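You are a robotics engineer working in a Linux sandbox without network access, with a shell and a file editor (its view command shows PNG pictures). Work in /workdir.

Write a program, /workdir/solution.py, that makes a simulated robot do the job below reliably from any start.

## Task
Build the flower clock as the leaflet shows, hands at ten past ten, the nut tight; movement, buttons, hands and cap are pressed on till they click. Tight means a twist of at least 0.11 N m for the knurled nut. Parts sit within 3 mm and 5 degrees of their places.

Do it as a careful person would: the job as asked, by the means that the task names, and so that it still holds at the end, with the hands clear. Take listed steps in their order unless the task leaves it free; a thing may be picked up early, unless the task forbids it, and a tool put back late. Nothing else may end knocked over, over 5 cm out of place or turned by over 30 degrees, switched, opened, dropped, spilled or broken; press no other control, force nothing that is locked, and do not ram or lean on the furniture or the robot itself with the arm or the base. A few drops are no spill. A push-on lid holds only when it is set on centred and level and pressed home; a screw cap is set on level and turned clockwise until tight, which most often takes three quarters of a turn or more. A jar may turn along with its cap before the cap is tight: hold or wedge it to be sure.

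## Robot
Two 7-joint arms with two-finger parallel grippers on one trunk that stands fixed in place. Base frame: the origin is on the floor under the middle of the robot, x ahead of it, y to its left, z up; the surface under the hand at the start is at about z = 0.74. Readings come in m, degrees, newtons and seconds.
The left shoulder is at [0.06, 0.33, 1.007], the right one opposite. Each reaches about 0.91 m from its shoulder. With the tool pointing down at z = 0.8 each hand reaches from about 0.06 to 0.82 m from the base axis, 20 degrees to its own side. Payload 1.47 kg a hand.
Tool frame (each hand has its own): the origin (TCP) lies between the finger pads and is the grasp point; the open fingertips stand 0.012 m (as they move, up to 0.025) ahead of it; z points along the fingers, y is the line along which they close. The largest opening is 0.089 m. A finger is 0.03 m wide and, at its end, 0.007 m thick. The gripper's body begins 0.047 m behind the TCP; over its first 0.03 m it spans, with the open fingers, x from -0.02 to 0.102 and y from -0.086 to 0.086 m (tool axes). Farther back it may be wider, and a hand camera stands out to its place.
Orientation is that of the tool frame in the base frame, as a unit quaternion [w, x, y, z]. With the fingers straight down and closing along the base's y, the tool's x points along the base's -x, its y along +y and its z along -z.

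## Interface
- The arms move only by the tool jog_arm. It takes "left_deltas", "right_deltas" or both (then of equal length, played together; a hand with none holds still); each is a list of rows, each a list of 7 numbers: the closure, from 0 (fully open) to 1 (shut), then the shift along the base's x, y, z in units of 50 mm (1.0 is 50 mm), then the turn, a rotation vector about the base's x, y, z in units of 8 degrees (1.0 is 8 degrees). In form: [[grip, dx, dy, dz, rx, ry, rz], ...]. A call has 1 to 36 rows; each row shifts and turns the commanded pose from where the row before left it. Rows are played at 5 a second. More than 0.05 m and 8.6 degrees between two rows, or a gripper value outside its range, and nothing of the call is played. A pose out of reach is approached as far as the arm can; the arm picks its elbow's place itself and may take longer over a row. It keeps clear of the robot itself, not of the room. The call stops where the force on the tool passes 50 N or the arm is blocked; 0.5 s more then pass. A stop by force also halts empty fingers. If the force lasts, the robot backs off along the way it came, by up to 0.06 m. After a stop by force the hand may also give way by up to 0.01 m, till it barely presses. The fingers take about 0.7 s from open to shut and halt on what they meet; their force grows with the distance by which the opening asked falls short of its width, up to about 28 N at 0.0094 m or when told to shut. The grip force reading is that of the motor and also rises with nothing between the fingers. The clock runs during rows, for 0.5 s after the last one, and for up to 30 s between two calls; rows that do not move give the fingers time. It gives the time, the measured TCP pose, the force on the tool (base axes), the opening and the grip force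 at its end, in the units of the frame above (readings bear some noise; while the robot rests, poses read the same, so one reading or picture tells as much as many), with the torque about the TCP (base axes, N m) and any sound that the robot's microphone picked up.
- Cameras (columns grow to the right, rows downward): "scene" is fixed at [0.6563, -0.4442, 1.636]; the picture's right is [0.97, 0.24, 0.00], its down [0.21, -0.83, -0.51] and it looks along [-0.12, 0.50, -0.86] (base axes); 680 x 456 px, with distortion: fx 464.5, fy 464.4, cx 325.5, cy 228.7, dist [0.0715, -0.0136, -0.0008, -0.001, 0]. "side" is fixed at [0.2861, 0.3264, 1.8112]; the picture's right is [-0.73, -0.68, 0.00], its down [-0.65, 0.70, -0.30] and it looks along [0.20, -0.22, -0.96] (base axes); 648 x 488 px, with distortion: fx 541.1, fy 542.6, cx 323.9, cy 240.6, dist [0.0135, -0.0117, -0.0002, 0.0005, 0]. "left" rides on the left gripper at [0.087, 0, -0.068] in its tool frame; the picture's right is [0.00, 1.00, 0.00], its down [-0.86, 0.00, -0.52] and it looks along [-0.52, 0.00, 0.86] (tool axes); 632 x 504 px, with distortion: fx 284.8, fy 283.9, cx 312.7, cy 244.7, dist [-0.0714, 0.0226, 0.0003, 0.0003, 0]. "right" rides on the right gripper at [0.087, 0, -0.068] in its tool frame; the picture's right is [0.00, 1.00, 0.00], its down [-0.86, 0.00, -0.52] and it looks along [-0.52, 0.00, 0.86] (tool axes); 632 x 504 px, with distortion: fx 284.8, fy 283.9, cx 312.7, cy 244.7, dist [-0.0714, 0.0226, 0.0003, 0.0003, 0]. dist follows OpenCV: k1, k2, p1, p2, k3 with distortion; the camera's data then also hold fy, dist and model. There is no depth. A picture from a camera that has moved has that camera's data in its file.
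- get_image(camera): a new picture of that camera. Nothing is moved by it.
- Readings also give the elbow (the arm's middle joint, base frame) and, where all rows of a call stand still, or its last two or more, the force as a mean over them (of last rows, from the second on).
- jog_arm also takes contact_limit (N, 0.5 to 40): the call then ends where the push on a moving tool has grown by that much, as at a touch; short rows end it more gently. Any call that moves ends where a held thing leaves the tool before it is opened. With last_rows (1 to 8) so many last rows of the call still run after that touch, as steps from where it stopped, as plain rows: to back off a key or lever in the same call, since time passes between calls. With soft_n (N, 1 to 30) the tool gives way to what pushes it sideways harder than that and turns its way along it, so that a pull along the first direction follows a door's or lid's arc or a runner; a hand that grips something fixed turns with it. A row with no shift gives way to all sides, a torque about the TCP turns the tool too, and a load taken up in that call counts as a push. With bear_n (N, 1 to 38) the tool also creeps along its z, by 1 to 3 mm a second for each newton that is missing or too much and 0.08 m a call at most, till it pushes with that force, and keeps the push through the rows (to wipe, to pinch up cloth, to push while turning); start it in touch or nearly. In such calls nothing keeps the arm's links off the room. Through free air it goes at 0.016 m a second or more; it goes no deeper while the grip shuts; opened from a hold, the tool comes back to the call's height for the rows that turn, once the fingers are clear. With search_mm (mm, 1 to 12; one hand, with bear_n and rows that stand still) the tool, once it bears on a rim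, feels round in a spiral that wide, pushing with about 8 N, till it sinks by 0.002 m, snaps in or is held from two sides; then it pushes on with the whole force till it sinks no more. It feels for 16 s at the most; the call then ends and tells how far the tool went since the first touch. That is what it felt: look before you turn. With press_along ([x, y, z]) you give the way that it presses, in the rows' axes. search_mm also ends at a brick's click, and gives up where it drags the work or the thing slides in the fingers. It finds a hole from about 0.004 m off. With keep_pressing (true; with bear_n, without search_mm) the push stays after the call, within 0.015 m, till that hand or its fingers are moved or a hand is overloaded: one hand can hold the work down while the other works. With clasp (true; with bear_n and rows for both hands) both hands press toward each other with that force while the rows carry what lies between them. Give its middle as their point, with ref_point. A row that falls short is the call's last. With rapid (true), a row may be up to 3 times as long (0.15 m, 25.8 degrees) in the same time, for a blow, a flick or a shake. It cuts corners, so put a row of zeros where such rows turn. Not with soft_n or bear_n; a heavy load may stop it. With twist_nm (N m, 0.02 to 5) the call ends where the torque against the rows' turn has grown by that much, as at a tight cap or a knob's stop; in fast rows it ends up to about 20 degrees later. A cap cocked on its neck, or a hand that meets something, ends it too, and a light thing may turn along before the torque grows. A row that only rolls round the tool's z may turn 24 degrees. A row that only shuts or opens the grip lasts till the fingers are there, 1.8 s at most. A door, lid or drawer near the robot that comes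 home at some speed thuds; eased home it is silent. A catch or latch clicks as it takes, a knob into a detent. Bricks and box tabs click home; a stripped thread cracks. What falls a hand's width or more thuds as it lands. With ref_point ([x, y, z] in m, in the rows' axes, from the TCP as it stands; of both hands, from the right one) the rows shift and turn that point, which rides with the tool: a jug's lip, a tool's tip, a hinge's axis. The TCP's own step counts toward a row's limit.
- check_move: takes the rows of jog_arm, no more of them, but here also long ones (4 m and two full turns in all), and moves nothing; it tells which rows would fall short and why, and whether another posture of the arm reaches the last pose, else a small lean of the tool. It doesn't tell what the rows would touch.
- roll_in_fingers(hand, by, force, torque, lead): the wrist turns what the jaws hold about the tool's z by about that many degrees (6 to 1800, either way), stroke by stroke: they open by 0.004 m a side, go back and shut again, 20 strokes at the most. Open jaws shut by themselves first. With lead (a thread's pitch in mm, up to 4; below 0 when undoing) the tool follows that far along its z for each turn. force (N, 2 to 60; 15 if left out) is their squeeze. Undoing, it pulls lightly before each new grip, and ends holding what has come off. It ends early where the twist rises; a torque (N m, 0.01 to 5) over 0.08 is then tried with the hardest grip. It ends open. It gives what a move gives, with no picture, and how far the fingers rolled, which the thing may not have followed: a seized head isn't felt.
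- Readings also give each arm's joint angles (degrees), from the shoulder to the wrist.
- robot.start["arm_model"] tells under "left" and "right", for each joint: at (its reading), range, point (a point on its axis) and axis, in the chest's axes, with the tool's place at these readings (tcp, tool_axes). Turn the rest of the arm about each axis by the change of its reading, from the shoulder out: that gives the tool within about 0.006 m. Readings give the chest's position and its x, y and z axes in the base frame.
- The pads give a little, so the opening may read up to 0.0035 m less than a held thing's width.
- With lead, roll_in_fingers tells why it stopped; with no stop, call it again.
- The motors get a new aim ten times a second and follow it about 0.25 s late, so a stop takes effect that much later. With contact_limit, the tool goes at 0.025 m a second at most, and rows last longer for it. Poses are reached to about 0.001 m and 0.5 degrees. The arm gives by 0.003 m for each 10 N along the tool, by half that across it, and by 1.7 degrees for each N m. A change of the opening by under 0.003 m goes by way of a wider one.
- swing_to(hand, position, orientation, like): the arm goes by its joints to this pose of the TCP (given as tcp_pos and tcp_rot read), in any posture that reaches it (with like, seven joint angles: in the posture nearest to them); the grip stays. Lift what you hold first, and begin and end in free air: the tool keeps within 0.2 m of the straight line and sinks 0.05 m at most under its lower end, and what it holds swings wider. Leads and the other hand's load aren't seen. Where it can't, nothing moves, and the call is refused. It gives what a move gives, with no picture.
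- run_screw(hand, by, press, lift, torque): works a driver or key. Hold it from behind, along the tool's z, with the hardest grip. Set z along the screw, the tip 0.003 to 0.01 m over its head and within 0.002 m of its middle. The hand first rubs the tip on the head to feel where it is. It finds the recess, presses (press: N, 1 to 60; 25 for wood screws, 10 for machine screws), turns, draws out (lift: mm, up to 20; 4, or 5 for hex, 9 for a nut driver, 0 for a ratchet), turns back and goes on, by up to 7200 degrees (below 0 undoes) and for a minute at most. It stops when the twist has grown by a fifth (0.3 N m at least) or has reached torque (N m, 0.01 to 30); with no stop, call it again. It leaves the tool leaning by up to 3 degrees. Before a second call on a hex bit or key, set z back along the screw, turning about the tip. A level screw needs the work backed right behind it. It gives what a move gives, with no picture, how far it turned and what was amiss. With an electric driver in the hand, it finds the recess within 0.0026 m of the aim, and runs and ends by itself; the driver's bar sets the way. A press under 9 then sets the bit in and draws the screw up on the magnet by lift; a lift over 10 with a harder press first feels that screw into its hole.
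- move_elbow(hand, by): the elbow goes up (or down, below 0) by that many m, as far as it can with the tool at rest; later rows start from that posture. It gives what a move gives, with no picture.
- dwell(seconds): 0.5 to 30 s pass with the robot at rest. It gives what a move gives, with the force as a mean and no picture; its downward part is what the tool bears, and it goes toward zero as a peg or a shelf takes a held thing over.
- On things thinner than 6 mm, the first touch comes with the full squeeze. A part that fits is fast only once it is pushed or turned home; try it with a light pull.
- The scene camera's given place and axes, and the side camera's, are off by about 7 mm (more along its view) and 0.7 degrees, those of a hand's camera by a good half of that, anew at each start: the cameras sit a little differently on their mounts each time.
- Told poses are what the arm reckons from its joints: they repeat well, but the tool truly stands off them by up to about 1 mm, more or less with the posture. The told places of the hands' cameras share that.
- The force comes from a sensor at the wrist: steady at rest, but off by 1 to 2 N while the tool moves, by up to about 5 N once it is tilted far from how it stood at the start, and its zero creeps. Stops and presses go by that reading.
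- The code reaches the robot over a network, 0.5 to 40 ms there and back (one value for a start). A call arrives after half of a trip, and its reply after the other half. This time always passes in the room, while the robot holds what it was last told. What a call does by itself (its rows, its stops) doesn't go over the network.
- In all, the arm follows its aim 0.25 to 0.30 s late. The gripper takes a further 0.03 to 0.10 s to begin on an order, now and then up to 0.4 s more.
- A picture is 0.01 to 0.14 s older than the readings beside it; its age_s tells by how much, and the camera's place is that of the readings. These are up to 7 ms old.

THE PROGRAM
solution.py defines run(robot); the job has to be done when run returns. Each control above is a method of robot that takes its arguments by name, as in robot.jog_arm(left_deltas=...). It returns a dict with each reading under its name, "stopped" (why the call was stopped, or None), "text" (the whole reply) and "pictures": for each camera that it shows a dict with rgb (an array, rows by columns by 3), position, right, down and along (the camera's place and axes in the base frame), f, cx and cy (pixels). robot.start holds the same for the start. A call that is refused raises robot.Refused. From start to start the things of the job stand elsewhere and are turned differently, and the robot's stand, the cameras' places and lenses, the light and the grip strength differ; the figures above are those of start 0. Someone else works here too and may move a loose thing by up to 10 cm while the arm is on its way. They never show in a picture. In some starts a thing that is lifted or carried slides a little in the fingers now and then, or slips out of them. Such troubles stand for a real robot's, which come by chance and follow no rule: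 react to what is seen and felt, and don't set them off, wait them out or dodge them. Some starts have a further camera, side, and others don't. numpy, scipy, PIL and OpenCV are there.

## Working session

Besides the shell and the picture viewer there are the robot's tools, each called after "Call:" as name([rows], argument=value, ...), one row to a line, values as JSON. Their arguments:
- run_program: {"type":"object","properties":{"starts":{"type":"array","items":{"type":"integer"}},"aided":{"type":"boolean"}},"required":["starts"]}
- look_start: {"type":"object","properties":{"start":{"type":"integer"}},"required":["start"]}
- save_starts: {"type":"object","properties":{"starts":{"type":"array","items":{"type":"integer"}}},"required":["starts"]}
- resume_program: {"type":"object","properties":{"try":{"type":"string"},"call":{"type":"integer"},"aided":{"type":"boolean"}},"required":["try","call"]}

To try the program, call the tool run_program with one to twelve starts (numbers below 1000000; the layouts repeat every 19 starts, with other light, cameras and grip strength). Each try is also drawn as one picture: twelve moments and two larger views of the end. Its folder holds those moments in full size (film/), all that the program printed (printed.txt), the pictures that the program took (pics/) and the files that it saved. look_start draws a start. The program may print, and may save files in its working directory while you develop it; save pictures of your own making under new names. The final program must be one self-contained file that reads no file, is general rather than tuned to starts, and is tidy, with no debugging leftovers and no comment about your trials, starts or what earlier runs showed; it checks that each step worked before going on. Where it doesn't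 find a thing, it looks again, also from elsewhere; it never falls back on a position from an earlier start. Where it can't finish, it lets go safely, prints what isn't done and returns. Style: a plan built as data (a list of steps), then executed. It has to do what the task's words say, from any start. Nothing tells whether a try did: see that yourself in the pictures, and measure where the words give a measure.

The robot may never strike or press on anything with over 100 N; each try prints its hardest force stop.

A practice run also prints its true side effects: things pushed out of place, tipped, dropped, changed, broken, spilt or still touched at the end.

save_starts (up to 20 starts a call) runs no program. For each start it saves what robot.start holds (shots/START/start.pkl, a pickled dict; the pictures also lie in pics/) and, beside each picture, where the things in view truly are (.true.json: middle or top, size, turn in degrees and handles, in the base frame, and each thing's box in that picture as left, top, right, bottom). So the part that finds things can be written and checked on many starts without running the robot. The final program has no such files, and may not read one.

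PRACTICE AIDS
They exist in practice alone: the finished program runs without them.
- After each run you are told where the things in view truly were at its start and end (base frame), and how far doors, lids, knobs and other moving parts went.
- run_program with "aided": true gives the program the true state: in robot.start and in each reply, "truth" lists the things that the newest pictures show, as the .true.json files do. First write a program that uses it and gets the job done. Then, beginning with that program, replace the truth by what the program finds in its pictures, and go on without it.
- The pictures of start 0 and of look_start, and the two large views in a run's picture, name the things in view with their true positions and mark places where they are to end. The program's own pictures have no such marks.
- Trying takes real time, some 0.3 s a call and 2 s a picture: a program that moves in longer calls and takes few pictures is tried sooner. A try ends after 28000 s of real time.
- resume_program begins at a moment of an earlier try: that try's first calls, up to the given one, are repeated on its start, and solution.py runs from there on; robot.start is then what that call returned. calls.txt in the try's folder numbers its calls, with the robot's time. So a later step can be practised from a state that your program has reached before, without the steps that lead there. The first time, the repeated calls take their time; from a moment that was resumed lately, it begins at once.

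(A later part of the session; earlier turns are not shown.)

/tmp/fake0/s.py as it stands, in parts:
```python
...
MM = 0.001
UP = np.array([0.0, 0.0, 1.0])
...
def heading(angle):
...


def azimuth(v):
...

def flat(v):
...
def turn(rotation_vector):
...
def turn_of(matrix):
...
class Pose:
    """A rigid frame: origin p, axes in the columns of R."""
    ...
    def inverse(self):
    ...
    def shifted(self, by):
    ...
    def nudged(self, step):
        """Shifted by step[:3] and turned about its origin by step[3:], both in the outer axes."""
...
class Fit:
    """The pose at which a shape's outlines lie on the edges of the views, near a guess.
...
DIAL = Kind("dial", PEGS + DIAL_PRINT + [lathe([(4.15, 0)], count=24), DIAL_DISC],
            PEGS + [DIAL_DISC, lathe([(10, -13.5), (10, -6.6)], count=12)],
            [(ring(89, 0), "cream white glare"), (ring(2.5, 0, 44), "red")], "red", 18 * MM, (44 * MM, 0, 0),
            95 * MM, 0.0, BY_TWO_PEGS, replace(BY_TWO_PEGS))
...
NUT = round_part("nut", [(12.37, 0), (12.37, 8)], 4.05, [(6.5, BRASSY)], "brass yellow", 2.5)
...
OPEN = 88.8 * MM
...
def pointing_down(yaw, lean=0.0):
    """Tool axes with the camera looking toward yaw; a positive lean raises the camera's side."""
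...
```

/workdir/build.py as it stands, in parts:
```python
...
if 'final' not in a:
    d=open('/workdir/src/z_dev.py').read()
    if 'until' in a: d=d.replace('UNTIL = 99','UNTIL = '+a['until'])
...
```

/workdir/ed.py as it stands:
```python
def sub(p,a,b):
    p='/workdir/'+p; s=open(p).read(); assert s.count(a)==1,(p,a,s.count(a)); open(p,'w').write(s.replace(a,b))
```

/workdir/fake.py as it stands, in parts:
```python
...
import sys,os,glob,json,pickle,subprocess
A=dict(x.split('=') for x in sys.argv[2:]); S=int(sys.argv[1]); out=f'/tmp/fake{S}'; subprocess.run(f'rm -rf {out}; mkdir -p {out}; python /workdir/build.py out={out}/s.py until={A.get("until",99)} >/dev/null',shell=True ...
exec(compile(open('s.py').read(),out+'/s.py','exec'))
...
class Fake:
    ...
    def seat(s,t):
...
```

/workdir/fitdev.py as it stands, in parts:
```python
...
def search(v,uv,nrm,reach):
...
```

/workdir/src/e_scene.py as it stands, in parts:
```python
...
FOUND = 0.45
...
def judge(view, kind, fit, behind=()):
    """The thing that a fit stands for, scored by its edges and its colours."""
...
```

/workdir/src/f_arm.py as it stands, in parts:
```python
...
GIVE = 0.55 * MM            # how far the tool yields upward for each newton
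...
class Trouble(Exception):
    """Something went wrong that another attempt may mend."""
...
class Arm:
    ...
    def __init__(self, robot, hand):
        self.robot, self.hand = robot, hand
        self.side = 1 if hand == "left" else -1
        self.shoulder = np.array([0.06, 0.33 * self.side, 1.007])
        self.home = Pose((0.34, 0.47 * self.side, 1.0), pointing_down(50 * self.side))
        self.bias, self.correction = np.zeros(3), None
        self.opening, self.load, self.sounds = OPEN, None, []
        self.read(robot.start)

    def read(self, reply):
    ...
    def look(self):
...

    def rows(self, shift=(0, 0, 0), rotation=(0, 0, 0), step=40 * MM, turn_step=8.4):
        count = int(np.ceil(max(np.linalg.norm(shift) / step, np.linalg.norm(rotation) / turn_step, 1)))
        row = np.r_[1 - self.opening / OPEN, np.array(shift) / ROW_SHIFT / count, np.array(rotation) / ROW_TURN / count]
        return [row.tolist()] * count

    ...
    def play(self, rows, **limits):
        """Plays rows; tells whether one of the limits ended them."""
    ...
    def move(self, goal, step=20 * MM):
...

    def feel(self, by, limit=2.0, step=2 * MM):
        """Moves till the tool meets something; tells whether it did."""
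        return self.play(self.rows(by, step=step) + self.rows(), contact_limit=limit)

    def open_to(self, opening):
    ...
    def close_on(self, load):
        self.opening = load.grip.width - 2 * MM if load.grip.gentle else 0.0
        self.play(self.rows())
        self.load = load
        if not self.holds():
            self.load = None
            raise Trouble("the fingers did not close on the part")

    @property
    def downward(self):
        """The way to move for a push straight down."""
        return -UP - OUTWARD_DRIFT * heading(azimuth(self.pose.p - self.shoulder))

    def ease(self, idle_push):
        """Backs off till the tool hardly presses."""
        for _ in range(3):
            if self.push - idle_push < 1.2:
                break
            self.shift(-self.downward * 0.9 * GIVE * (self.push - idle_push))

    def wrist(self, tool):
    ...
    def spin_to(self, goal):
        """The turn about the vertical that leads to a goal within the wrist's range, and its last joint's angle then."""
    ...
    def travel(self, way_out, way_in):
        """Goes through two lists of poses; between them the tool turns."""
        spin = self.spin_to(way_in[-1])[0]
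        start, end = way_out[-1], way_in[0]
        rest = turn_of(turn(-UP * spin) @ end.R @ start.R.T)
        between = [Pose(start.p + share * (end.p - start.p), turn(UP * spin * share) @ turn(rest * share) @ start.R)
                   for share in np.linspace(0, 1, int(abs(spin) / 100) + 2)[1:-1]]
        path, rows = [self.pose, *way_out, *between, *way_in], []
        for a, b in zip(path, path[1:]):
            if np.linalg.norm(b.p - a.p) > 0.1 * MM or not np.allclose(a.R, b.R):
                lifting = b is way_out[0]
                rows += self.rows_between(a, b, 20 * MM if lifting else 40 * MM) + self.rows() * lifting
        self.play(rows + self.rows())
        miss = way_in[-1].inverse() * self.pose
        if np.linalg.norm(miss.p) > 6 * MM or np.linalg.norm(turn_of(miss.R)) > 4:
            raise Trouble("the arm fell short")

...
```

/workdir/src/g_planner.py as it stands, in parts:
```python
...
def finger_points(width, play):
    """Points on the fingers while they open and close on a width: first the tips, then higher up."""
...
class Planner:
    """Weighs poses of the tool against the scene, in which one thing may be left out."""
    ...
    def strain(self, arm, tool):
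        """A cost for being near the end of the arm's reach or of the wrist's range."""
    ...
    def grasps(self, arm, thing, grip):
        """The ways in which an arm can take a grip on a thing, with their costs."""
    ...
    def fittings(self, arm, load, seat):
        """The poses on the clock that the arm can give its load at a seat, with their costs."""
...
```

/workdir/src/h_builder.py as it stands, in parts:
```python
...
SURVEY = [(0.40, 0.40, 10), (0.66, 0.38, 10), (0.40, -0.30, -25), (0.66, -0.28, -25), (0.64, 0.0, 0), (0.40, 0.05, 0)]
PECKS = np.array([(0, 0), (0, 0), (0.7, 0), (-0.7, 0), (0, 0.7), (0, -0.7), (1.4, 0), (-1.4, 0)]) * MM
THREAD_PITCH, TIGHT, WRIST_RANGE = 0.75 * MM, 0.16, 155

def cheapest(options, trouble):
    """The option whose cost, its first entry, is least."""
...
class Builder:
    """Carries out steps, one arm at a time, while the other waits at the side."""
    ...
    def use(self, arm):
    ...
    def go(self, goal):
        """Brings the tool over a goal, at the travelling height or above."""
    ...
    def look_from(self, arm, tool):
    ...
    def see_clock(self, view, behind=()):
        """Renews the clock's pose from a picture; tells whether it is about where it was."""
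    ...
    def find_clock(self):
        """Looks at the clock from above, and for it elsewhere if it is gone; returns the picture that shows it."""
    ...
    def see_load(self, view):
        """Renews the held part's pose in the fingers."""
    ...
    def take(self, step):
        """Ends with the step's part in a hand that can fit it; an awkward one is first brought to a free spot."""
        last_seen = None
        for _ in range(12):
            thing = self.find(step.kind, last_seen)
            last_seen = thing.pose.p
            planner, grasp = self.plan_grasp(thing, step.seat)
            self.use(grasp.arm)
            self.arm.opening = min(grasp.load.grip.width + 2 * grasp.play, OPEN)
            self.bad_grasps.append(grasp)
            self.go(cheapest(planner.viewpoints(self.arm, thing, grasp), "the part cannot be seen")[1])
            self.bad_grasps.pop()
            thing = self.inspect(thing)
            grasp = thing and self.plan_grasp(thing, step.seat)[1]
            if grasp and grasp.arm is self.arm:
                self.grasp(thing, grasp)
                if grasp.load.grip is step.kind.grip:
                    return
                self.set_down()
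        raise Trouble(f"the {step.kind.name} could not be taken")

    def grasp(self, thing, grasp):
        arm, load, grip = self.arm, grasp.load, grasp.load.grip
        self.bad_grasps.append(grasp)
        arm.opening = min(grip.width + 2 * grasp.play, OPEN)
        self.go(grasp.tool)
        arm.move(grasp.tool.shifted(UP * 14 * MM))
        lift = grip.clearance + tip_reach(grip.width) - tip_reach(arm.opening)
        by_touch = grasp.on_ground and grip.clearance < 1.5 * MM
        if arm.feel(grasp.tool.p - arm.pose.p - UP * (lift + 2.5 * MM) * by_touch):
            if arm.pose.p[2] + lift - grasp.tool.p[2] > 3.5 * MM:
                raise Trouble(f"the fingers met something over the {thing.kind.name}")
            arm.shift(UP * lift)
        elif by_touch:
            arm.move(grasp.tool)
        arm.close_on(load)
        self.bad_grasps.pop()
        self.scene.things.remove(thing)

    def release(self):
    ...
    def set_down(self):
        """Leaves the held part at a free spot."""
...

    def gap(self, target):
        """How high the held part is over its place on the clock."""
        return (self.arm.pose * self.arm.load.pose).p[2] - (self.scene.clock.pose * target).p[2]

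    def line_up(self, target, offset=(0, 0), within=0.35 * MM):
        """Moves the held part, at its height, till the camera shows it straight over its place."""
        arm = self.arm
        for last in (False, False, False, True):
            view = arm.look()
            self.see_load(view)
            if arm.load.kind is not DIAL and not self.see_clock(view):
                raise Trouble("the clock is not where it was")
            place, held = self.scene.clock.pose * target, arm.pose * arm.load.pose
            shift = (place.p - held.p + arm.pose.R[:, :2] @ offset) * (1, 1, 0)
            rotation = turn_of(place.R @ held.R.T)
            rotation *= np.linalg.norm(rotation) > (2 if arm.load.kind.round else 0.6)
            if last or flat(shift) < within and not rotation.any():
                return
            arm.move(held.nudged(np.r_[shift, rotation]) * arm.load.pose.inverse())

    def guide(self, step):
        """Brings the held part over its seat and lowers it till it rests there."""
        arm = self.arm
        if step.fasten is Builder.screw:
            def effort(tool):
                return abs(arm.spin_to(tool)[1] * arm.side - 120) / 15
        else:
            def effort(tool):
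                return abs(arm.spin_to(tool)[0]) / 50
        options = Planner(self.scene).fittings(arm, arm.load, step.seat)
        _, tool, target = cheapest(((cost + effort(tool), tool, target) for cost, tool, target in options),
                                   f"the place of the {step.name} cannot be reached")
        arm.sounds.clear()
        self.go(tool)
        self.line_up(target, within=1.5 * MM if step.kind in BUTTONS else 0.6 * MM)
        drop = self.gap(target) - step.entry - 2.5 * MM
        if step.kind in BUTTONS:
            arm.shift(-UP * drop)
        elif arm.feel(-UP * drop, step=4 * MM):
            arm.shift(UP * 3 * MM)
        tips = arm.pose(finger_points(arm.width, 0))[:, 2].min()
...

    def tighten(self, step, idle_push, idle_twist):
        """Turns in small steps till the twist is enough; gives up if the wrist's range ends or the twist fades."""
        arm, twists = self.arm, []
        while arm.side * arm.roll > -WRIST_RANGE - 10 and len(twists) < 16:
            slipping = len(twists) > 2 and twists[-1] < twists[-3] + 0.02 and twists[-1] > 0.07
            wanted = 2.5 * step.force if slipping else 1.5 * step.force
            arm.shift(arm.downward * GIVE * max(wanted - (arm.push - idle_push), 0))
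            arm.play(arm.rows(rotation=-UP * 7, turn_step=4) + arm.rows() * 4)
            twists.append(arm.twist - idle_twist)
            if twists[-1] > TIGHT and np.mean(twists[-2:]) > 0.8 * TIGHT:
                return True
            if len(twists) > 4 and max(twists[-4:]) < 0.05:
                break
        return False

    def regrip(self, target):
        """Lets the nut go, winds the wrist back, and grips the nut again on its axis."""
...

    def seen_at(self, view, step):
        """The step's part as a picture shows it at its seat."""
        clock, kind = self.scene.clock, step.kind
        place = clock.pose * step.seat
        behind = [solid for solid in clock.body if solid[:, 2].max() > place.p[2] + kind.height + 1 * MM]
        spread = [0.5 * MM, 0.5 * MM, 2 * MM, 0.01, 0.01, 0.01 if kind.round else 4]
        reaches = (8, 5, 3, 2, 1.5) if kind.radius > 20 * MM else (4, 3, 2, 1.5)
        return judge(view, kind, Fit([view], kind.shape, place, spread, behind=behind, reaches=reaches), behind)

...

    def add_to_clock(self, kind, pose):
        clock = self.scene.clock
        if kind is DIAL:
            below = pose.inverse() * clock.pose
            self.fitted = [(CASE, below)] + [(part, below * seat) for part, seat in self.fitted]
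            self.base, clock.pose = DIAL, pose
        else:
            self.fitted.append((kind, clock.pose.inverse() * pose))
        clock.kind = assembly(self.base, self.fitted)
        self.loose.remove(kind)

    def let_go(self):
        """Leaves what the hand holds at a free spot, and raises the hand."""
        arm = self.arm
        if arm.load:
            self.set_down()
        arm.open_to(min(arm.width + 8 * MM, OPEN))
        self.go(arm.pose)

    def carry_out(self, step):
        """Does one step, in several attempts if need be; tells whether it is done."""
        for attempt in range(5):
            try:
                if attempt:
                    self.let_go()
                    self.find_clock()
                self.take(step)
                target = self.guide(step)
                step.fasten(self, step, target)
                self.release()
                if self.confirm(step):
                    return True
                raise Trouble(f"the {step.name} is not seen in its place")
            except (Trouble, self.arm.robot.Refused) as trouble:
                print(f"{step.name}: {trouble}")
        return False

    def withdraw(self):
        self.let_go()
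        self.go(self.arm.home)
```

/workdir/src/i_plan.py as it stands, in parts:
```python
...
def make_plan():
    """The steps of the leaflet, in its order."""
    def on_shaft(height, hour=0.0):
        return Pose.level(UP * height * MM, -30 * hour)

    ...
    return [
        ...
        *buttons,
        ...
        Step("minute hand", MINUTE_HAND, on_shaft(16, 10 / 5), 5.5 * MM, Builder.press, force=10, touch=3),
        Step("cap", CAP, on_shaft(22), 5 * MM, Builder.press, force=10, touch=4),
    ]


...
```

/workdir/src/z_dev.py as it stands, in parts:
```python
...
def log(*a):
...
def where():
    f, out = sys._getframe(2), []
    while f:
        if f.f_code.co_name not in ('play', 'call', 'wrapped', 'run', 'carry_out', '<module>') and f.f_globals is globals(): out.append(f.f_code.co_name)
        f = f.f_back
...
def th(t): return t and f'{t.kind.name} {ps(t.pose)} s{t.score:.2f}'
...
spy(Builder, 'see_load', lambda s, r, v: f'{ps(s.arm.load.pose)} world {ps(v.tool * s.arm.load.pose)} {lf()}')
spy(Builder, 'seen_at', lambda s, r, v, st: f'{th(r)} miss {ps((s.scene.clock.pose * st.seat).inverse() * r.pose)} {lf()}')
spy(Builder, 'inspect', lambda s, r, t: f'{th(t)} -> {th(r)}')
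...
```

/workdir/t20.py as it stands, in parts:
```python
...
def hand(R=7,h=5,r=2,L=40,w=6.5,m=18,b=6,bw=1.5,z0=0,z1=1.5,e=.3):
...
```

```bash
cd /workdir; python - <<'E'
from ed import sub
F='src/f_arm.py'; H='src/h_builder.py'
sub(F,"""        self.opening, self.load, self.sounds = OPEN, None, []
""","""        self.opening, self.load, self.sounds, self.free_push = OPEN, None, [], 0.0
""")
sub(F,"""    def rows(self, shift""","""    @property
    def clicked(self):
        return self.sounds[-1:] == ["snap"]

    def rows(self, shift""")
sub(F,'''    def feel(self, by, limit=2.0, step=2 * MM):
        """Moves till the tool meets something; tells whether it did."""
        return self.play(self.rows(by, step=step) + self.rows(), contact_limit=limit)
''','''    def feel(self, by, limit=2.0, step=2 * MM, aside=None):
        """Moves, after a small step aside, till the tool meets something; tells whether it did."""
        rows = [] if aside is None else self.rows(aside, step=step)
        return self.play(rows + self.rows(by, step=step) + self.rows(), contact_limit=limit)

    def wiggle(self, radius, force):
        """Circles while bearing on what is below, so that the load finds its hole; ends where it is held sideways."""
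        self.shift(self.downward * GIVE * force)
        spiral = [heading(angle) * radius * (0.4 + angle / 1200) for angle in range(0, 721, 45)]
        steps = np.diff([np.zeros(3), *spiral, np.zeros(3)], axis=0)
        self.play([self.rows(step)[0] for step in steps], contact_limit=force + 2)

    def caught(self):
        """Tells by a light pull whether the load is fast to something; if so, the pull is undone."""
        self.ease()
        self.play(self.rows(UP * 3 * MM) + self.rows() * 3)
        caught = self.push < self.free_push - 1.3
        if caught:
            self.shift(-UP * 3 * MM)
        return caught
''')
sub(F,'''    def ease(self, idle_push):
        """Backs off till the tool hardly presses."""
        for _ in range(3):
            if self.push - idle_push < 1.2:
                break
            self.shift(-self.downward * 0.9 * GIVE * (self.push - idle_push))
''','''    def ease(self):
        """Backs off till the tool hardly presses."""
        for _ in range(3):
            if self.push - self.free_push < 1.2:
                break
            self.shift(-self.downward * 0.9 * GIVE * (self.push - self.free_push))
''')
sub(F,"""        miss = way_in[-1].inverse() * self.pose
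""","""        self.free_push, miss = self.push, way_in[-1].inverse() * self.pose
""")
s=open('/workdir/'+H).read()
a=s.index("    def gap(self, target):"); b=s.index("    def tighten(")
s=s[:a]+'''    def gap(self, target):
        """How high the held part is over its place on the clock."""
        return (self.arm.pose * self.arm.load.pose).p[2] - (self.scene.clock.pose * target).p[2]

    def line_up(self, target, within):
        """Moves the held part, at its height, till the camera shows it nearly over its place; returns the shift
        that is still to be made."""
        arm, kind = self.arm, self.arm.load.kind
        for last in (False, False, True):
            view = arm.look()
            self.see_load(view)
            if kind is not DIAL and not self.see_clock(view):
                raise Trouble("the clock is not where it was")
            place, held = self.scene.clock.pose * target, arm.pose * arm.load.pose
            shift, rotation = (place.p - held.p) * (1, 1, 0), turn_of(place.R @ held.R.T)
            rotation *= np.linalg.norm(rotation) > (2 if kind.round else 0.8 if kind.radius > 20 * MM else 1.3)
            if last or flat(shift) < within and not rotation.any():
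                return shift
            arm.move(held.nudged(np.r_[shift, rotation]) * arm.load.pose.inverse())

    def fitting(self, step, arm, load):
        """The pose in which an arm best puts its load on, and the load's place on the clock then."""
        def effort(tool):
            spin, roll = arm.spin_to(tool)
            return abs(roll * arm.side - 120) / 15 if step.kind is NUT else abs(spin) / 50
        options = Planner(self.scene).fittings(arm, load, step.seat)
        return cheapest(((cost + effort(tool), tool, target) for cost, tool, target in options),
                        f"the place of the {step.name} cannot be reached")[1:]

    def bring(self, step):
        """Brings the held part to just over the start of its close fit; returns its place on the clock."""
        arm = self.arm
        tool, target = self.fitting(step, arm, arm.load)
        self.go(tool)
        aside = self.line_up(target, 6 * MM)
        if arm.feel(-UP * (self.gap(target) - step.entry - 2.5 * MM), step=5 * MM, aside=aside):
            arm.shift(UP * 3 * MM)
        return target

    def lower(self, step, target):
        """Lowers the held part till it rests on its seat, feeling round for the way if it rests too high."""
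        arm = self.arm
        tips = arm.pose(finger_points(arm.width, 0))[:, 2].min()
        rest = step.rest + max((arm.pose * arm.load.pose).p[2] - tips, 0)

        def settles(aside=None):
            if not arm.clicked and not arm.feel(-UP * (self.gap(target) - rest + 5 * MM), step.touch, aside=aside):
                raise Trouble(f"nothing was felt under the {step.name}")
            return arm.clicked or self.gap(target) < rest + max(2 * MM, (step.entry - rest) / 2)

        for radius in WIGGLES:
            if settles(self.line_up(target, 1.2 * MM)):
                return
            arm.wiggle(radius, min(step.touch, 3))
            if settles():
                return
            if arm.caught():
                break
        raise Trouble(f"the {step.name} would not go on")

    def lay(self, step, target):
        """Nothing is to be done: the part rests on its seat."""

    def press(self, step, target):
        """Presses the part home, harder and harder till it clicks; a click that went unheard is felt by a pull."""
        arm = self.arm
        for share in (0.5, 1.0, 1.5):
            if not arm.clicked:
                arm.feel(arm.downward * (2 * GIVE * share * step.force + 2 * MM), share * step.force)
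        if not (arm.clicked or arm.caught()):
            raise Trouble(f"the {step.name} did not click")

    def screw(self, step, target):
        """Runs the nut down stroke by stroke, leaning on it so that the case cannot turn along, and tightens it."""
        arm = self.arm
        for _ in range(16):
            arm.rest()
            idle_twist = arm.twist
            arm.shift(arm.downward * GIVE * step.force)
            stroke = arm.rows(rotation=-UP * (WRIST_RANGE + arm.side * arm.roll), turn_step=20)
            tight = arm.play(stroke, twist_nm=0.06) and self.tighten(step, idle_twist)
            arm.ease()
            if tight:
                return
            self.regrip(target)
        raise Trouble("the nut did not come tight")

'''+s[b:]
a=s.index("    def seen_at(self"); b=s.index("    def add_to_clock(")
s=s[:a]+'''    def seen_at(self, view, step, height):
        """The step's part as a picture shows it at about a height over its seat."""
        clock, kind = self.scene.clock, step.kind
        place = (clock.pose * step.seat).shifted(UP * height)
        behind = [solid for solid in clock.body if solid[:, 2].max() > place.p[2] + kind.height + 1 * MM]
        spread = [0.5 * MM, 0.5 * MM, 2 * MM, 0.01, 0.01, 0.01 if kind.round else 4]
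        reaches = (8, 5, 3, 2, 1.5) if kind.radius > 20 * MM else (4, 3, 2, 1.5)
        return judge(view, kind, Fit([view], kind.shape, place, spread, behind=behind, reaches=reaches), behind)

    def on_seat(self, step, heights=(0,)):
        """The step's part, if it is seen on its seat or at one of the heights over it."""
        arm, clock = self.arm, self.scene.clock
        for turned in (0, 70, 70):
            place = clock.pose * step.seat
            spin = -turned * arm.side * np.sign(arm.roll)
            self.go(Pose(place.p if turned else arm.pose.p, turn(UP * spin) @ arm.pose.R))
            view = arm.look()
            if step.kind is DIAL or self.see_clock(view, [place(solid) for solid in step.kind.body]):
                seen = max((self.seen_at(view, step, height) for height in heights), key=lambda thing: thing.score)
                if seen.score > FOUND and flat(seen.pose.p - (clock.pose * step.seat).p) < 2.5 * MM:
                    return seen
        return None

    def confirm(self, step):
        """Checks that the step's part is seen in its place, and takes it for a part of the clock."""
        seen = self.on_seat(step)
        miss = seen and (self.scene.clock.pose * step.seat).inverse() * seen.pose
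        if not seen or abs(miss.p[2]) > 2.2 * MM or abs(miss.yaw) > 3.5:
            raise Trouble(f"the {step.name} is not seen in its place")
        self.add_to_clock(step.kind, seen.pose)

'''+s[b:]
a=s.index("    def let_go(self"); b=s.index("    def withdraw(")
s=s[:a]+'''    def let_go(self):
        """Leaves what the hand holds at a free spot, or where it is if it is fast there, and raises the hand."""
        arm = self.arm
        if arm.load and not arm.caught():
            self.set_down()
        arm.open_to(min(arm.width + 8 * MM, OPEN))
        self.go(arm.pose)

    def take_in_place(self, step):
        """Grips the step's part if it was left on or over its seat; returns its place on the clock then."""
        self.look_from(*self.over_seat(step))
        thing = self.on_seat(step, np.arange(0, 21, 4) * MM)
        if thing is None:
            return None
        options = Planner(self.scene).grasps(self.arm, thing, step.kind.grip)
        self.scene.things.append(thing)
        self.grasp(thing, cheapest(options, f"the {step.name} cannot be reached")[1])
        return step.seat

    def over_seat(self, step):
        """An arm and a pose from which it sees the step's seat."""
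        place = self.scene.clock.pose * step.seat
        options = [(Planner(self.scene).strain(arm, tool) + 3 * (arm is not self.arm), arm, tool)
                   for arm in (self.left, self.right) for lean in (0, 24)
                   for tool in [Pose(place.p, pointing_down(azimuth(place.p - arm.shoulder) + 180 * bool(lean), lean))]]
        return cheapest(options, f"the place of the {step.name} cannot be reached")[1:]

    def carry_out(self, step):
        """Does one step, in several attempts if need be; tells whether it is done."""
        for attempt in range(6):
            try:
                target = None
                if attempt:
                    self.let_go()
                    self.find_clock()
                    target = self.take_in_place(step)
                if target is None:
                    self.take(step)
                    target = self.bring(step)
                self.arm.sounds.clear()
                self.lower(step, target)
                step.fasten(self, step, target)
                self.release()
                self.confirm(step)
                return True
            except (Trouble, self.arm.robot.Refused) as trouble:
                print(f"{step.name}: {trouble}")
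        return False

'''+s[b:]
open('/workdir/'+H,'w').write(s)
sub(H,"PECKS = np.array([(0, 0), (0, 0), (0.7, 0), (-0.7, 0), (0, 0.7), (0, -0.7), (1.4, 0), (-1.4, 0)]) * MM\nTHREAD_PITCH, TIGHT, WRIST_RANGE = 0.75 * MM, 0.16, 155","WIGGLES = np.array([1.2, 1.6, 2.2, 3.0]) * MM\nTIGHT, WRIST_RANGE = 0.16, 155")
sub(H,"def tighten(self, step, idle_push, idle_twist):","def tighten(self, step, idle_twist):")
sub(H,"max(wanted - (arm.push - idle_push), 0)","max(wanted - (arm.push - arm.free_push), 0)")
sub(H,"""            self.use(grasp.arm)
            self.arm.opening""","""            self.use(grasp.arm)
            if step.kind is DIAL:
                self.look_ahead(step, grasp)
            self.arm.opening""")
sub(H,"""    def grasp(self, thing, grasp):""",'''    def look_ahead(self, step, grasp):
        """Renews the clock's pose for a part so large that it will hide the clock."""
        if not self.see_clock(self.look_from(grasp.arm, self.fitting(step, grasp.arm, grasp.load)[0])):
            raise Trouble("the clock is not where it was")

    def grasp(self, thing, grasp):''')
sub(H,"""        arm.close_on(load)
        self.bad_grasps.pop()""","""        arm.close_on(load)
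        arm.sounds.clear()
        self.bad_grasps.pop()""")
sub(H,"                self.arm.sounds.clear()\n","")
sub('src/i_plan.py','5 * MM, Builder.press, force=10, touch=4),\n    ]','5 * MM, Builder.press, force=10, touch=7),\n    ]')
sub('src/z_dev.py',"lambda s, r, v, st: f'{th(r)} miss","lambda s, r, v, st, h: f'{th(r)} miss")
sub('src/z_dev.py',"('play', 'call',","('_co', 'play', 'call',")
E
python fake.py 0 until=7| cut -c1-200; python build.py
```

```text
added blue button
added cap
Not done: pink button at 2, blue button at 3, purple button at 4, yellow button at 5, pink button at 6, blue button at 7, purple button at 8, yellow button at 9, pink button at 10, blue button at 11, 
sim 302s real 18s cpu 18s calls 218 pics 44 0:28 1:17 2:27 3:21 4:123 5:23 6:26
fast 3 thread -0.09
1782 lines
```

Call:
run_program(starts=[0,1,2,4])

```text
start 0: the program ran to its end; ended at 252 s after 158 calls; force stops 0; side effects: none; picture: runs/017_start0/film.png
truly, at the start (base frame, m): rubber washer middle [0.432, 0.265, 0.758], turned -90.0 degrees; brass washer middle [0.492, 0.265, 0.758], turned -90.0 degrees; clock dial middle [0.552, 0.42, 0.774], turned -55.0 degrees; clock movement middle [0.658, -0.259, 0.774], turned -93.0 degrees; knurled nut middle [0.552, 0.265, 0.753], turned -90.0 degrees; purple flower button middle [0.674, -0.039, 0.754], turned -77.0 degrees; yellow flower button middle [0.667, -0.097, 0.754], turned 104.0 degrees; pink flower button middle [0.394, 0.033, 0.754], turned -69.0 degrees; blue flower button middle [0.567, -0.044, 0.754], turned -13.0 degrees; purple flower button middle [0.46, -0.256, 0.754], turned 133.0 degrees; yellow flower button middle [0.531, -0.297, 0.754], turned 160.0 degrees; pink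 flower button middle [0.401, -0.023, 0.754], turned 151.0 degrees; blue flower button middle [0.623, -0.069, 0.754], turned -20.0 degrees; purple flower button middle [0.401, -0.199, 0.754], turned -38.0 degrees; yellow flower button middle [0.485, -0.186, 0.754], turned 83.0 degrees; pink flower button middle [0.576, -0.222, 0.754], turned -10.0 degrees
truly, at the end (base frame, m): rubber washer middle [0.542, 0.12, 0.774], turned -90.0 degrees; brass washer middle [0.542, 0.12, 0.782], turned -83.0 degrees; clock dial middle [0.542, 0.12, 0.777], turned -90.0 degrees; clock movement middle [0.548, 0.12, 0.782], turned -90.0 degrees; knurled nut middle [0.552, 0.265, 0.753], turned -90.0 degrees; purple flower button middle [0.674, -0.039, 0.754], turned -77.0 degrees; yellow flower button middle [0.667, -0.097, 0.754], turned 104.0 degrees; pink flower button middle [0.394, 0.033, 0.754], turned -69.0 degrees; blue flower button middle [0.567, -0.044, 0.754], turned -13.0 degrees; purple flower button middle [0.46, -0.256, 0.754], turned 133.0 degrees; yellow flower button middle [0.531, -0.297, 0.754], turned 160.0 degrees; pink flower button middle [0.401, -0.023, 0.754], turned 151.0 degrees; blue flower button middle [0.623, -0.069, 0.754], turned -20.0 degrees; purple flower button middle [0.401, -0.199, 0.754], turned -38.0 degrees; yellow flower button middle [0.485, -0.186, 0.754], turned 83.0 degrees; pink flower button middle [0.576, -0.222, 0.754], turned -10.0 degrees
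movement: the arm fell short
brass washer: the part slipped out of the fingers
brass washer: the fingers did not close on the part
brass washer: the brass washer cannot be reached
brass washer: the brass washer cannot be reached
brass washer: the brass washer cannot be reached
brass washer: the brass washer cannot be reached
Not done: brass washer, nut, purple button at 12, yellow button at 1, pink button at 2, blue button at 3, purple button at 4, yellow button at 5, pink button at 6, blue button at 7, purple button at 8, yellow button at 9, pink button at 10, blue button at 11, hour hand, minute hand, cap
sim 252s real 346s cpu 18s calls 158 pics 48 0:72 1:18 2:35 3:82!

start 1: the program ran to its end; ended at 642 s after 418 calls; force stops 0; side effects: none; picture: runs/017_start1/film.png
truly, at the start (base frame, m): rubber washer middle [0.482, 0.165, 0.758], turned -90.0 degrees; brass washer middle [0.542, 0.165, 0.758], turned -90.0 degrees; clock dial middle [0.602, 0.32, 0.774], turned -55.0 degrees; clock movement middle [0.524, -0.182, 0.774], turned -62.0 degrees; knurled nut middle [0.602, 0.165, 0.753], turned -90.0 degrees; purple flower button middle [0.611, -0.122, 0.754], turned 149.0 degrees; yellow flower button middle [0.596, -0.358, 0.754], turned -14.0 degrees; pink flower button middle [0.557, -0.407, 0.751], turned 175.0 degrees; blue flower button middle [0.462, -0.048, 0.754], turned -156.0 degrees; purple flower button middle [0.412, -0.148, 0.745], turned 36.0 degrees; yellow flower button middle [0.41, -0.301, 0.745], turned 73.0 degrees; pink flower button middle [0.451, -0.307, 0.754], turned 90.0 degrees; blue flower button middle [0.503, -0.391, 0.754], turned -125.0 degrees; purple flower button middle [0.437, -0.361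, 0.751], turned 59.0 degrees; yellow flower button middle [0.548, -0.32, 0.754], turned -159.0 degrees; pink flower button middle [0.53, -0.26, 0.754], turned 110.0 degrees
truly, at the end (base frame, m): rubber washer middle [0.597, 0.022, 0.774], turned -86.0 degrees; brass washer middle [0.597, 0.021, 0.782], turned -73.0 degrees; clock dial middle [0.597, 0.022, 0.777], turned -87.0 degrees; clock movement middle [0.603, 0.022, 0.782], turned -86.0 degrees; knurled nut middle [0.597, 0.021, 0.787], turned 93.0 degrees; purple flower button middle [0.669, 0.026, 0.786], turned 152.0 degrees; yellow flower button middle [0.593, 0.093, 0.786], turned -10.0 degrees; pink flower button middle [0.629, 0.086, 0.786], turned -41.0 degrees; blue flower button middle [0.533, 0.054, 0.786], turned 178.0 degrees; purple flower button middle [0.565, -0.043, 0.786], turned 39.0 degrees; yellow flower button middle [0.661, -0.011, 0.786], turned 1.0 degrees; pink flower button middle [0.525, 0.017, 0.786], turned 49.0 degrees; blue flower button middle [0.507, -0.109, 0.754], turned -161.0 degrees; purple flower button middle [0.557, 0.082, 0.786], turned 86.0 degrees; yellow flower button middle [0.537, -0.018, 0.786], turned -172.0 degrees; pink flower button middle [0.636, -0.039, 0.786], turned 68.0 degrees
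movement: the arm fell short
blue button at 11: the blue button does not sit right in the fingers
blue button at 11: the arm fell short
blue button at 11: the arm fell short
blue button at 11: the arm fell short
blue button at 11: the arm fell short
blue button at 11: the arm fell short
Not done: blue button at 11, hour hand, minute hand, cap
sim 642s real 1134s cpu 40s calls 418 pics 95 0:62 1:26 2:33 3:18 4:148 5:25 6:22 7:22 8:22 9:19 10:20 11:19 12:18 13:39 14:22 15:48 16:40!

start 2: the program ran to its end; ended at 708 s after 469 calls; force stops 0; side effects: none; picture: runs/017_start2/film.png
truly, at the start (base frame, m): rubber washer middle [0.382, 0.265, 0.758], turned -90.0 degrees; brass washer middle [0.442, 0.265, 0.758], turned -90.0 degrees; clock dial middle [0.502, 0.42, 0.774], turned -55.0 degrees; clock movement middle [0.594, -0.039, 0.774], turned 0.0 degrees; knurled nut middle [0.502, 0.265, 0.753], turned -90.0 degrees; purple flower button middle [0.559, -0.263, 0.754], turned 83.0 degrees; yellow flower button middle [0.347, -0.252, 0.754], turned 72.0 degrees; pink flower button middle [0.528, 0.002, 0.754], turned -95.0 degrees; blue flower button middle [0.356, 0.015, 0.754], turned -9.0 degrees; purple flower button middle [0.442, -0.03, 0.754], turned 68.0 degrees; yellow flower button middle [0.467, -0.29, 0.754], turned 113.0 degrees; pink flower button middle [0.314, -0.18, 0.745], turned -180.0 degrees; blue flower button middle [0.609, -0.246, 0.754], turned 110.0 degrees; purple flower button middle [0.32, 0.19, 0.745], turned 56.0 degrees; yellow flower button middle [0.724, -0.165, 0.745], turned -89.0 degrees; pink flower button middle [0.358, -0.084, 0.754], turned 10.0 degrees
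truly, at the end (base frame, m): rubber washer middle [0.492, 0.116, 0.774], turned -94.0 degrees; brass washer middle [0.492, 0.116, 0.782], turned -98.0 degrees; clock dial middle [0.492, 0.116, 0.777], turned -94.0 degrees; clock movement middle [0.497, 0.116, 0.782], turned -93.0 degrees; knurled nut middle [0.491, 0.116, 0.787], turned 82.0 degrees; purple flower button middle [0.564, 0.111, 0.786], turned 74.0 degrees; yellow flower button middle [0.347, -0.252, 0.754], turned 72.0 degrees; pink flower button middle [0.42, 0.121, 0.786], turned -114.0 degrees; blue flower button middle [0.487, 0.044, 0.786], turned -14.0 degrees; purple flower button middle [0.46, 0.181, 0.786], turned 4.0 degrees; yellow flower button middle [0.428, 0.084, 0.786], turned 109.0 degrees; pink flower button middle [0.524, 0.052, 0.786], turned -104.0 degrees; blue flower button middle [0.432, 0.156, 0.786], turned 37.0 degrees; purple flower button middle [0.452, 0.056, 0.786], turned 52.0 degrees; yellow flower button middle [0.552, 0.076, 0.786], turned -139.0 degrees; pink flower button middle [0.358, -0.084, 0.754], turned 10.0 degrees
purple button at 12: the arm fell short
pink button at 2: the pink button at 2 did not click
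blue button at 7: the arm fell short
yellow button at 9: the arm fell short
yellow button at 9: the arm fell short
yellow button at 9: the arm fell short
yellow button at 9: the arm fell short
yellow button at 9: the arm fell short
yellow button at 9: the arm fell short
Not done: yellow button at 9, pink button at 10, blue button at 11, hour hand, minute hand, cap
sim 708s real 1224s cpu 45s calls 469 pics 124 0:29 1:19 2:24 3:18 4:144 5:66 6:26 7:72 8:19 9:20 10:24 11:18 12:60 13:19 14:112!

start 4: the program ran to its end; ended at 353 s after 224 calls; force stops 0; side effects: none; picture: runs/017_start4/film.png
truly, at the start (base frame, m): rubber washer middle [0.482, 0.215, 0.758], turned -90.0 degrees; brass washer middle [0.542, 0.215, 0.758], turned -90.0 degrees; clock dial middle [0.602, 0.37, 0.774], turned -55.0 degrees; clock movement middle [0.664, -0.085, 0.774], turned 106.0 degrees; knurled nut middle [0.479, 0.146, 0.753], turned 118.0 degrees; purple flower button middle [0.687, -0.293, 0.754], turned -28.0 degrees; yellow flower button middle [0.622, -0.31, 0.754], turned 86.0 degrees; pink flower button middle [0.526, -0.058, 0.754], turned -165.0 degrees; blue flower button middle [0.681, -0.16, 0.754], turned -121.0 degrees; purple flower button middle [0.42, 0.095, 0.745], turned 31.0 degrees; yellow flower button middle [0.409, -0.089, 0.745], turned 172.0 degrees; pink flower button middle [0.475, -0.047, 0.754], turned 70.0 degrees; blue flower button middle [0.426, -0.026, 0.745], turned 117.0 degrees; purple flower button middle [0.451, -0.306, 0.754], turned -97.0 degrees; yellow flower button middle [0.524, -0.269, 0.754], turned -70.0 degrees; pink flower button middle [0.418, 0.152, 0.745], turned -32.0 degrees
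truly, at the end (base frame, m): clock dial middle [0.586, 0.071, 0.777], turned -89.0 degrees; clock movement middle [0.592, 0.072, 0.782], turned -88.0 degrees; knurled nut middle [0.586, 0.072, 0.787], turned -145.0 degrees; purple flower button middle [0.506, -0.134, 0.754], turned -94.0 degrees; yellow flower button middle [0.622, -0.31, 0.754], turned 86.0 degrees; pink flower button middle [0.526, -0.058, 0.754], turned -165.0 degrees; blue flower button middle [0.681, -0.16, 0.754], turned -121.0 degrees; purple flower button middle [0.42, 0.095, 0.745], turned 31.0 degrees; yellow flower button middle [0.409, -0.089, 0.745], turned 172.0 degrees; pink flower button middle [0.475, -0.047, 0.754], turned 70.0 degrees; blue flower button middle [0.426, -0.026, 0.745], turned 117.0 degrees; purple flower button middle [0.451, -0.306, 0.754], turned -97.0 degrees; yellow flower button middle [0.524, -0.269, 0.754], turned -70.0 degrees; pink flower button middle [0.418, 0.152, 0.745], turned -32.0 degrees; blue flower button middle [0.412, -0.256, 0.745], turned 68.0 degrees; hour hand middle [0.663, -0.22, 0.759], turned 125.0 degrees
purple button at 12: the arm fell short
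purple button at 12: the arm fell short
purple button at 12: the arm fell short
purple button at 12: the arm fell short
purple button at 12: the arm fell short
purple button at 12: the arm fell short
Not done: purple button at 12, yellow button at 1, pink button at 2, blue button at 3, purple button at 4, yellow button at 5, pink button at 6, blue button at 7, purple button at 8, yellow button at 9, pink button at 10, blue button at 11, hour hand, minute hand, cap
sim 353s real 801s cpu 18s calls 224 pics 39 0:48 1:20 2:26 3:18 4:156 5:46!
```

```bash
cd /workdir; cat > L <<'E'
#!/bin/bash
# L run_start pattern [before] [after] : log excerpts
grep -v "get_image" runs/$1/log.txt | sed 's/stopped in row \([0-9]*\) ([a-z]* hand): /STOP\1 /; s/contact_limit/cl/; s/ 0.0s:/:/' | grep -E -m${5:-1} -B${3:-5} -A${4:-5} "$2" | cut -c1-${W:-175}
E
chmod +x L; python - <<'E'
import re,glob
# find travel calls that fell short: compare sum of deltas with the achieved shift
for d in sorted(glob.glob('/workdir/runs/017_*')):
    last={}
    for l in open(d+'/log.txt'):
        m=re.match(r'(\d+) \S+ (\w) (\S+) (.*?)-> \((.*?)\).*q7 (\S+)',l)
        if not m: continue
        p=[float(x) for x in m[5].split()]; dd=re.search(r'd\((.*?)\) a(\d+)',m[4])
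        if dd and m[2] in last and 'travel' in m[3]:
            e=[p[i]-last[m[2]][0][i]-float(dd[1].split()[i]) for i in range(3)]
            if max(map(abs,e))>4 or abs(float(m[6]))>165: print(d[-10:],m[1],m[2],m[3],m[4][:50],p,[round(x) for x in e],'q7',last[m[2]][1],'->',m[6])
        last[m[2]]=(p,m[6])
E
```

```text
017_start0 12 r survey.look_from.go.travel 8r d(262.3 21.0 -0.8) a0   [662.6, -279.5, 999.0] [1, 0, -1] q7 -126 -> -168
017_start0 20 r look_from.use.go.travel 17r d(-200.9 -585.3 126.5) a35   [340.9, -469.9, 999.9] [0, 0, 0] q7 -139 -> -170
017_start0 30 r bring.go.travel 17r d(-108.4 378.2 67.1) a2   [554.0, 72.2, 845.3] [11, -47, 0] q7 31 -> 72
017_start1 12 r survey.look_from.go.travel 8r d(261.9 19.6 -1.2) a0   [662.0, -280.4, 999.3] [1, 0, 0] q7 -126 -> -167
017_start1 20 r look_from.use.go.travel 16r d(-252.0 -488.3 136.4) a35   [341.5, -471.1, 1000.0] [0, -1, 0] q7 -150 -> -172
017_start1 23 l take.go.travel 14r d(-88.0 -508.5 -29.3) a13   [534.2, -81.9, 848.2] [18, 104, 5] q7 -140 -> -79
017_start1 403 r find_clock.look_from.go.travel 9r d(116.5 130.2 104.6) a60   [616.7, 10.7, 942.9] [-6, -9, -5] q7 -54 -> -95
017_start1 406 r find_clock.look_from.go.travel 2r d(6.1 8.5 5.5) a4   [616.4, 11.1, 942.9] [-6, -8, -6] q7 -95 -> -95
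017_start1 409 r find_clock.look_from.go.travel 2r d(6.1 8.5 5.5) a4   [616.4, 11.1, 942.9] [-6, -8, -6] q7 -95 -> -95
017_start1 412 r find_clock.look_from.go.travel 2r d(6.1 8.5 5.5) a4   [616.4, 11.1, 942.9] [-6, -8, -6] q7 -95 -> -95
017_start1 415 r find_clock.look_from.go.travel 2r d(6.1 8.5 5.5) a4   [616.4, 11.1, 942.9] [-6, -8, -6] q7 -95 -> -95
017_start2 12 r survey.look_from.go.travel 8r d(260.8 20.2 -0.8) a0   [661.6, -279.8, 998.8] [1, -1, -1] q7 -126 -> -168
017_start2 20 r look_from.use.go.travel 17r d(-158.2 -588.1 128.0) a35   [340.3, -469.7, 999.8] [0, 0, 0] q7 -138 -> -168
017_start2 181 r bring.go.travel 16r d(5.7 375.5 66.9) a3   [565.3, 65.7, 843.8] [-1, -47, -1] q7 -74 -> -32
017_start2 348 r bring.go.travel 18r d(-176.5 402.1 67.9) a19   [448.3, 113.1, 845.0] [16, -42, 0] q7 -54 -> -1
017_start2 395 l take.go.travel 15r d(-115.1 -434.1 1.6) a4   [380.5, -123.5, 842.8] [35, 130, -1] q7 -66 -> -41
017_start2 408 l take.go.travel 15r d(-152.6 -441.4 -1.0) a24   [388.3, -133.5, 843.9] [43, 120, 1] q7 57 -> 82
017_start2 423 l take.go.travel 13r d(-152.8 -441.9 -1.9) a36   [385.0, -137.1, 843.2] [40, 117, 0] q7 56 -> 61
017_start2 438 l take.go.travel 13r d(-152.4 -441.9 -1.5) a62   [383.8, -141.1, 843.9] [39, 113, 0] q7 55 -> 38
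017_start2 451 l take.go.travel 13r d(-152.5 -442.5 -1.8) a90   [382.6, -145.1, 842.7] [38, 109, -1] q7 55 -> 14
017_start2 466 l take.go.travel 21r d(-152.2 -442.3 -1.0) a148   [382.7, -147.1, 842.5] [38, 107, -1] q7 56 -> -35
017_start4 12 r survey.look_from.go.travel 8r d(261.0 17.9 -0.8) a0   [661.0, -280.9, 998.6] [0, 0, -1] q7 -126 -> -167
017_start4 20 r look_from.use.go.travel 17r d(-252.0 -542.1 135.1) a35   [342.5, -471.1, 998.8] [1, 0, -1] q7 -144 -> -171
017_start4 26 r take.use.go.travel 15r d(-328.8 -387.6 158.2) a114   [340.7, -470.9, 1000.0] [0, 0, 0] q7 -16 -> -170
017_start4 201 r bring.go.travel 17r d(-24.5 363.8 67.5) a59   [662.4, 58.1, 846.5] [0, -16, 1] q7 -92 -> 11
017_start4 209 r find_clock.look_from.go.travel 17r d(113.0 201.4 105.7) a116   [602.1, 33.4, 929.0] [-21, -36, -19] q7 32 -> -74
017_start4 212 r find_clock.look_from.go.travel 4r d(20.9 36.1 19.1) a21   [603.3, 32.3, 929.4] [-20, -37, -19] q7 -73 -> -73
017_start4 215 r find_clock.look_from.go.travel 4r d(19.6 36.8 19.1) a21   [604.4, 31.9, 930.3] [-19, -37, -18] q7 -73 -> -74
017_start4 218 r find_clock.look_from.go.travel 4r d(18.7 36.9 18.2) a20   [604.3, 32.0, 930.3] [-19, -37, -18] q7 -74 -> -74
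017_start4 221 r find_clock.look_from.go.travel 4r d(18.7 36.9 18.2) a20   [605.7, 31.4, 931.5] [-17, -38, -17] q7 -74 -> -75
```

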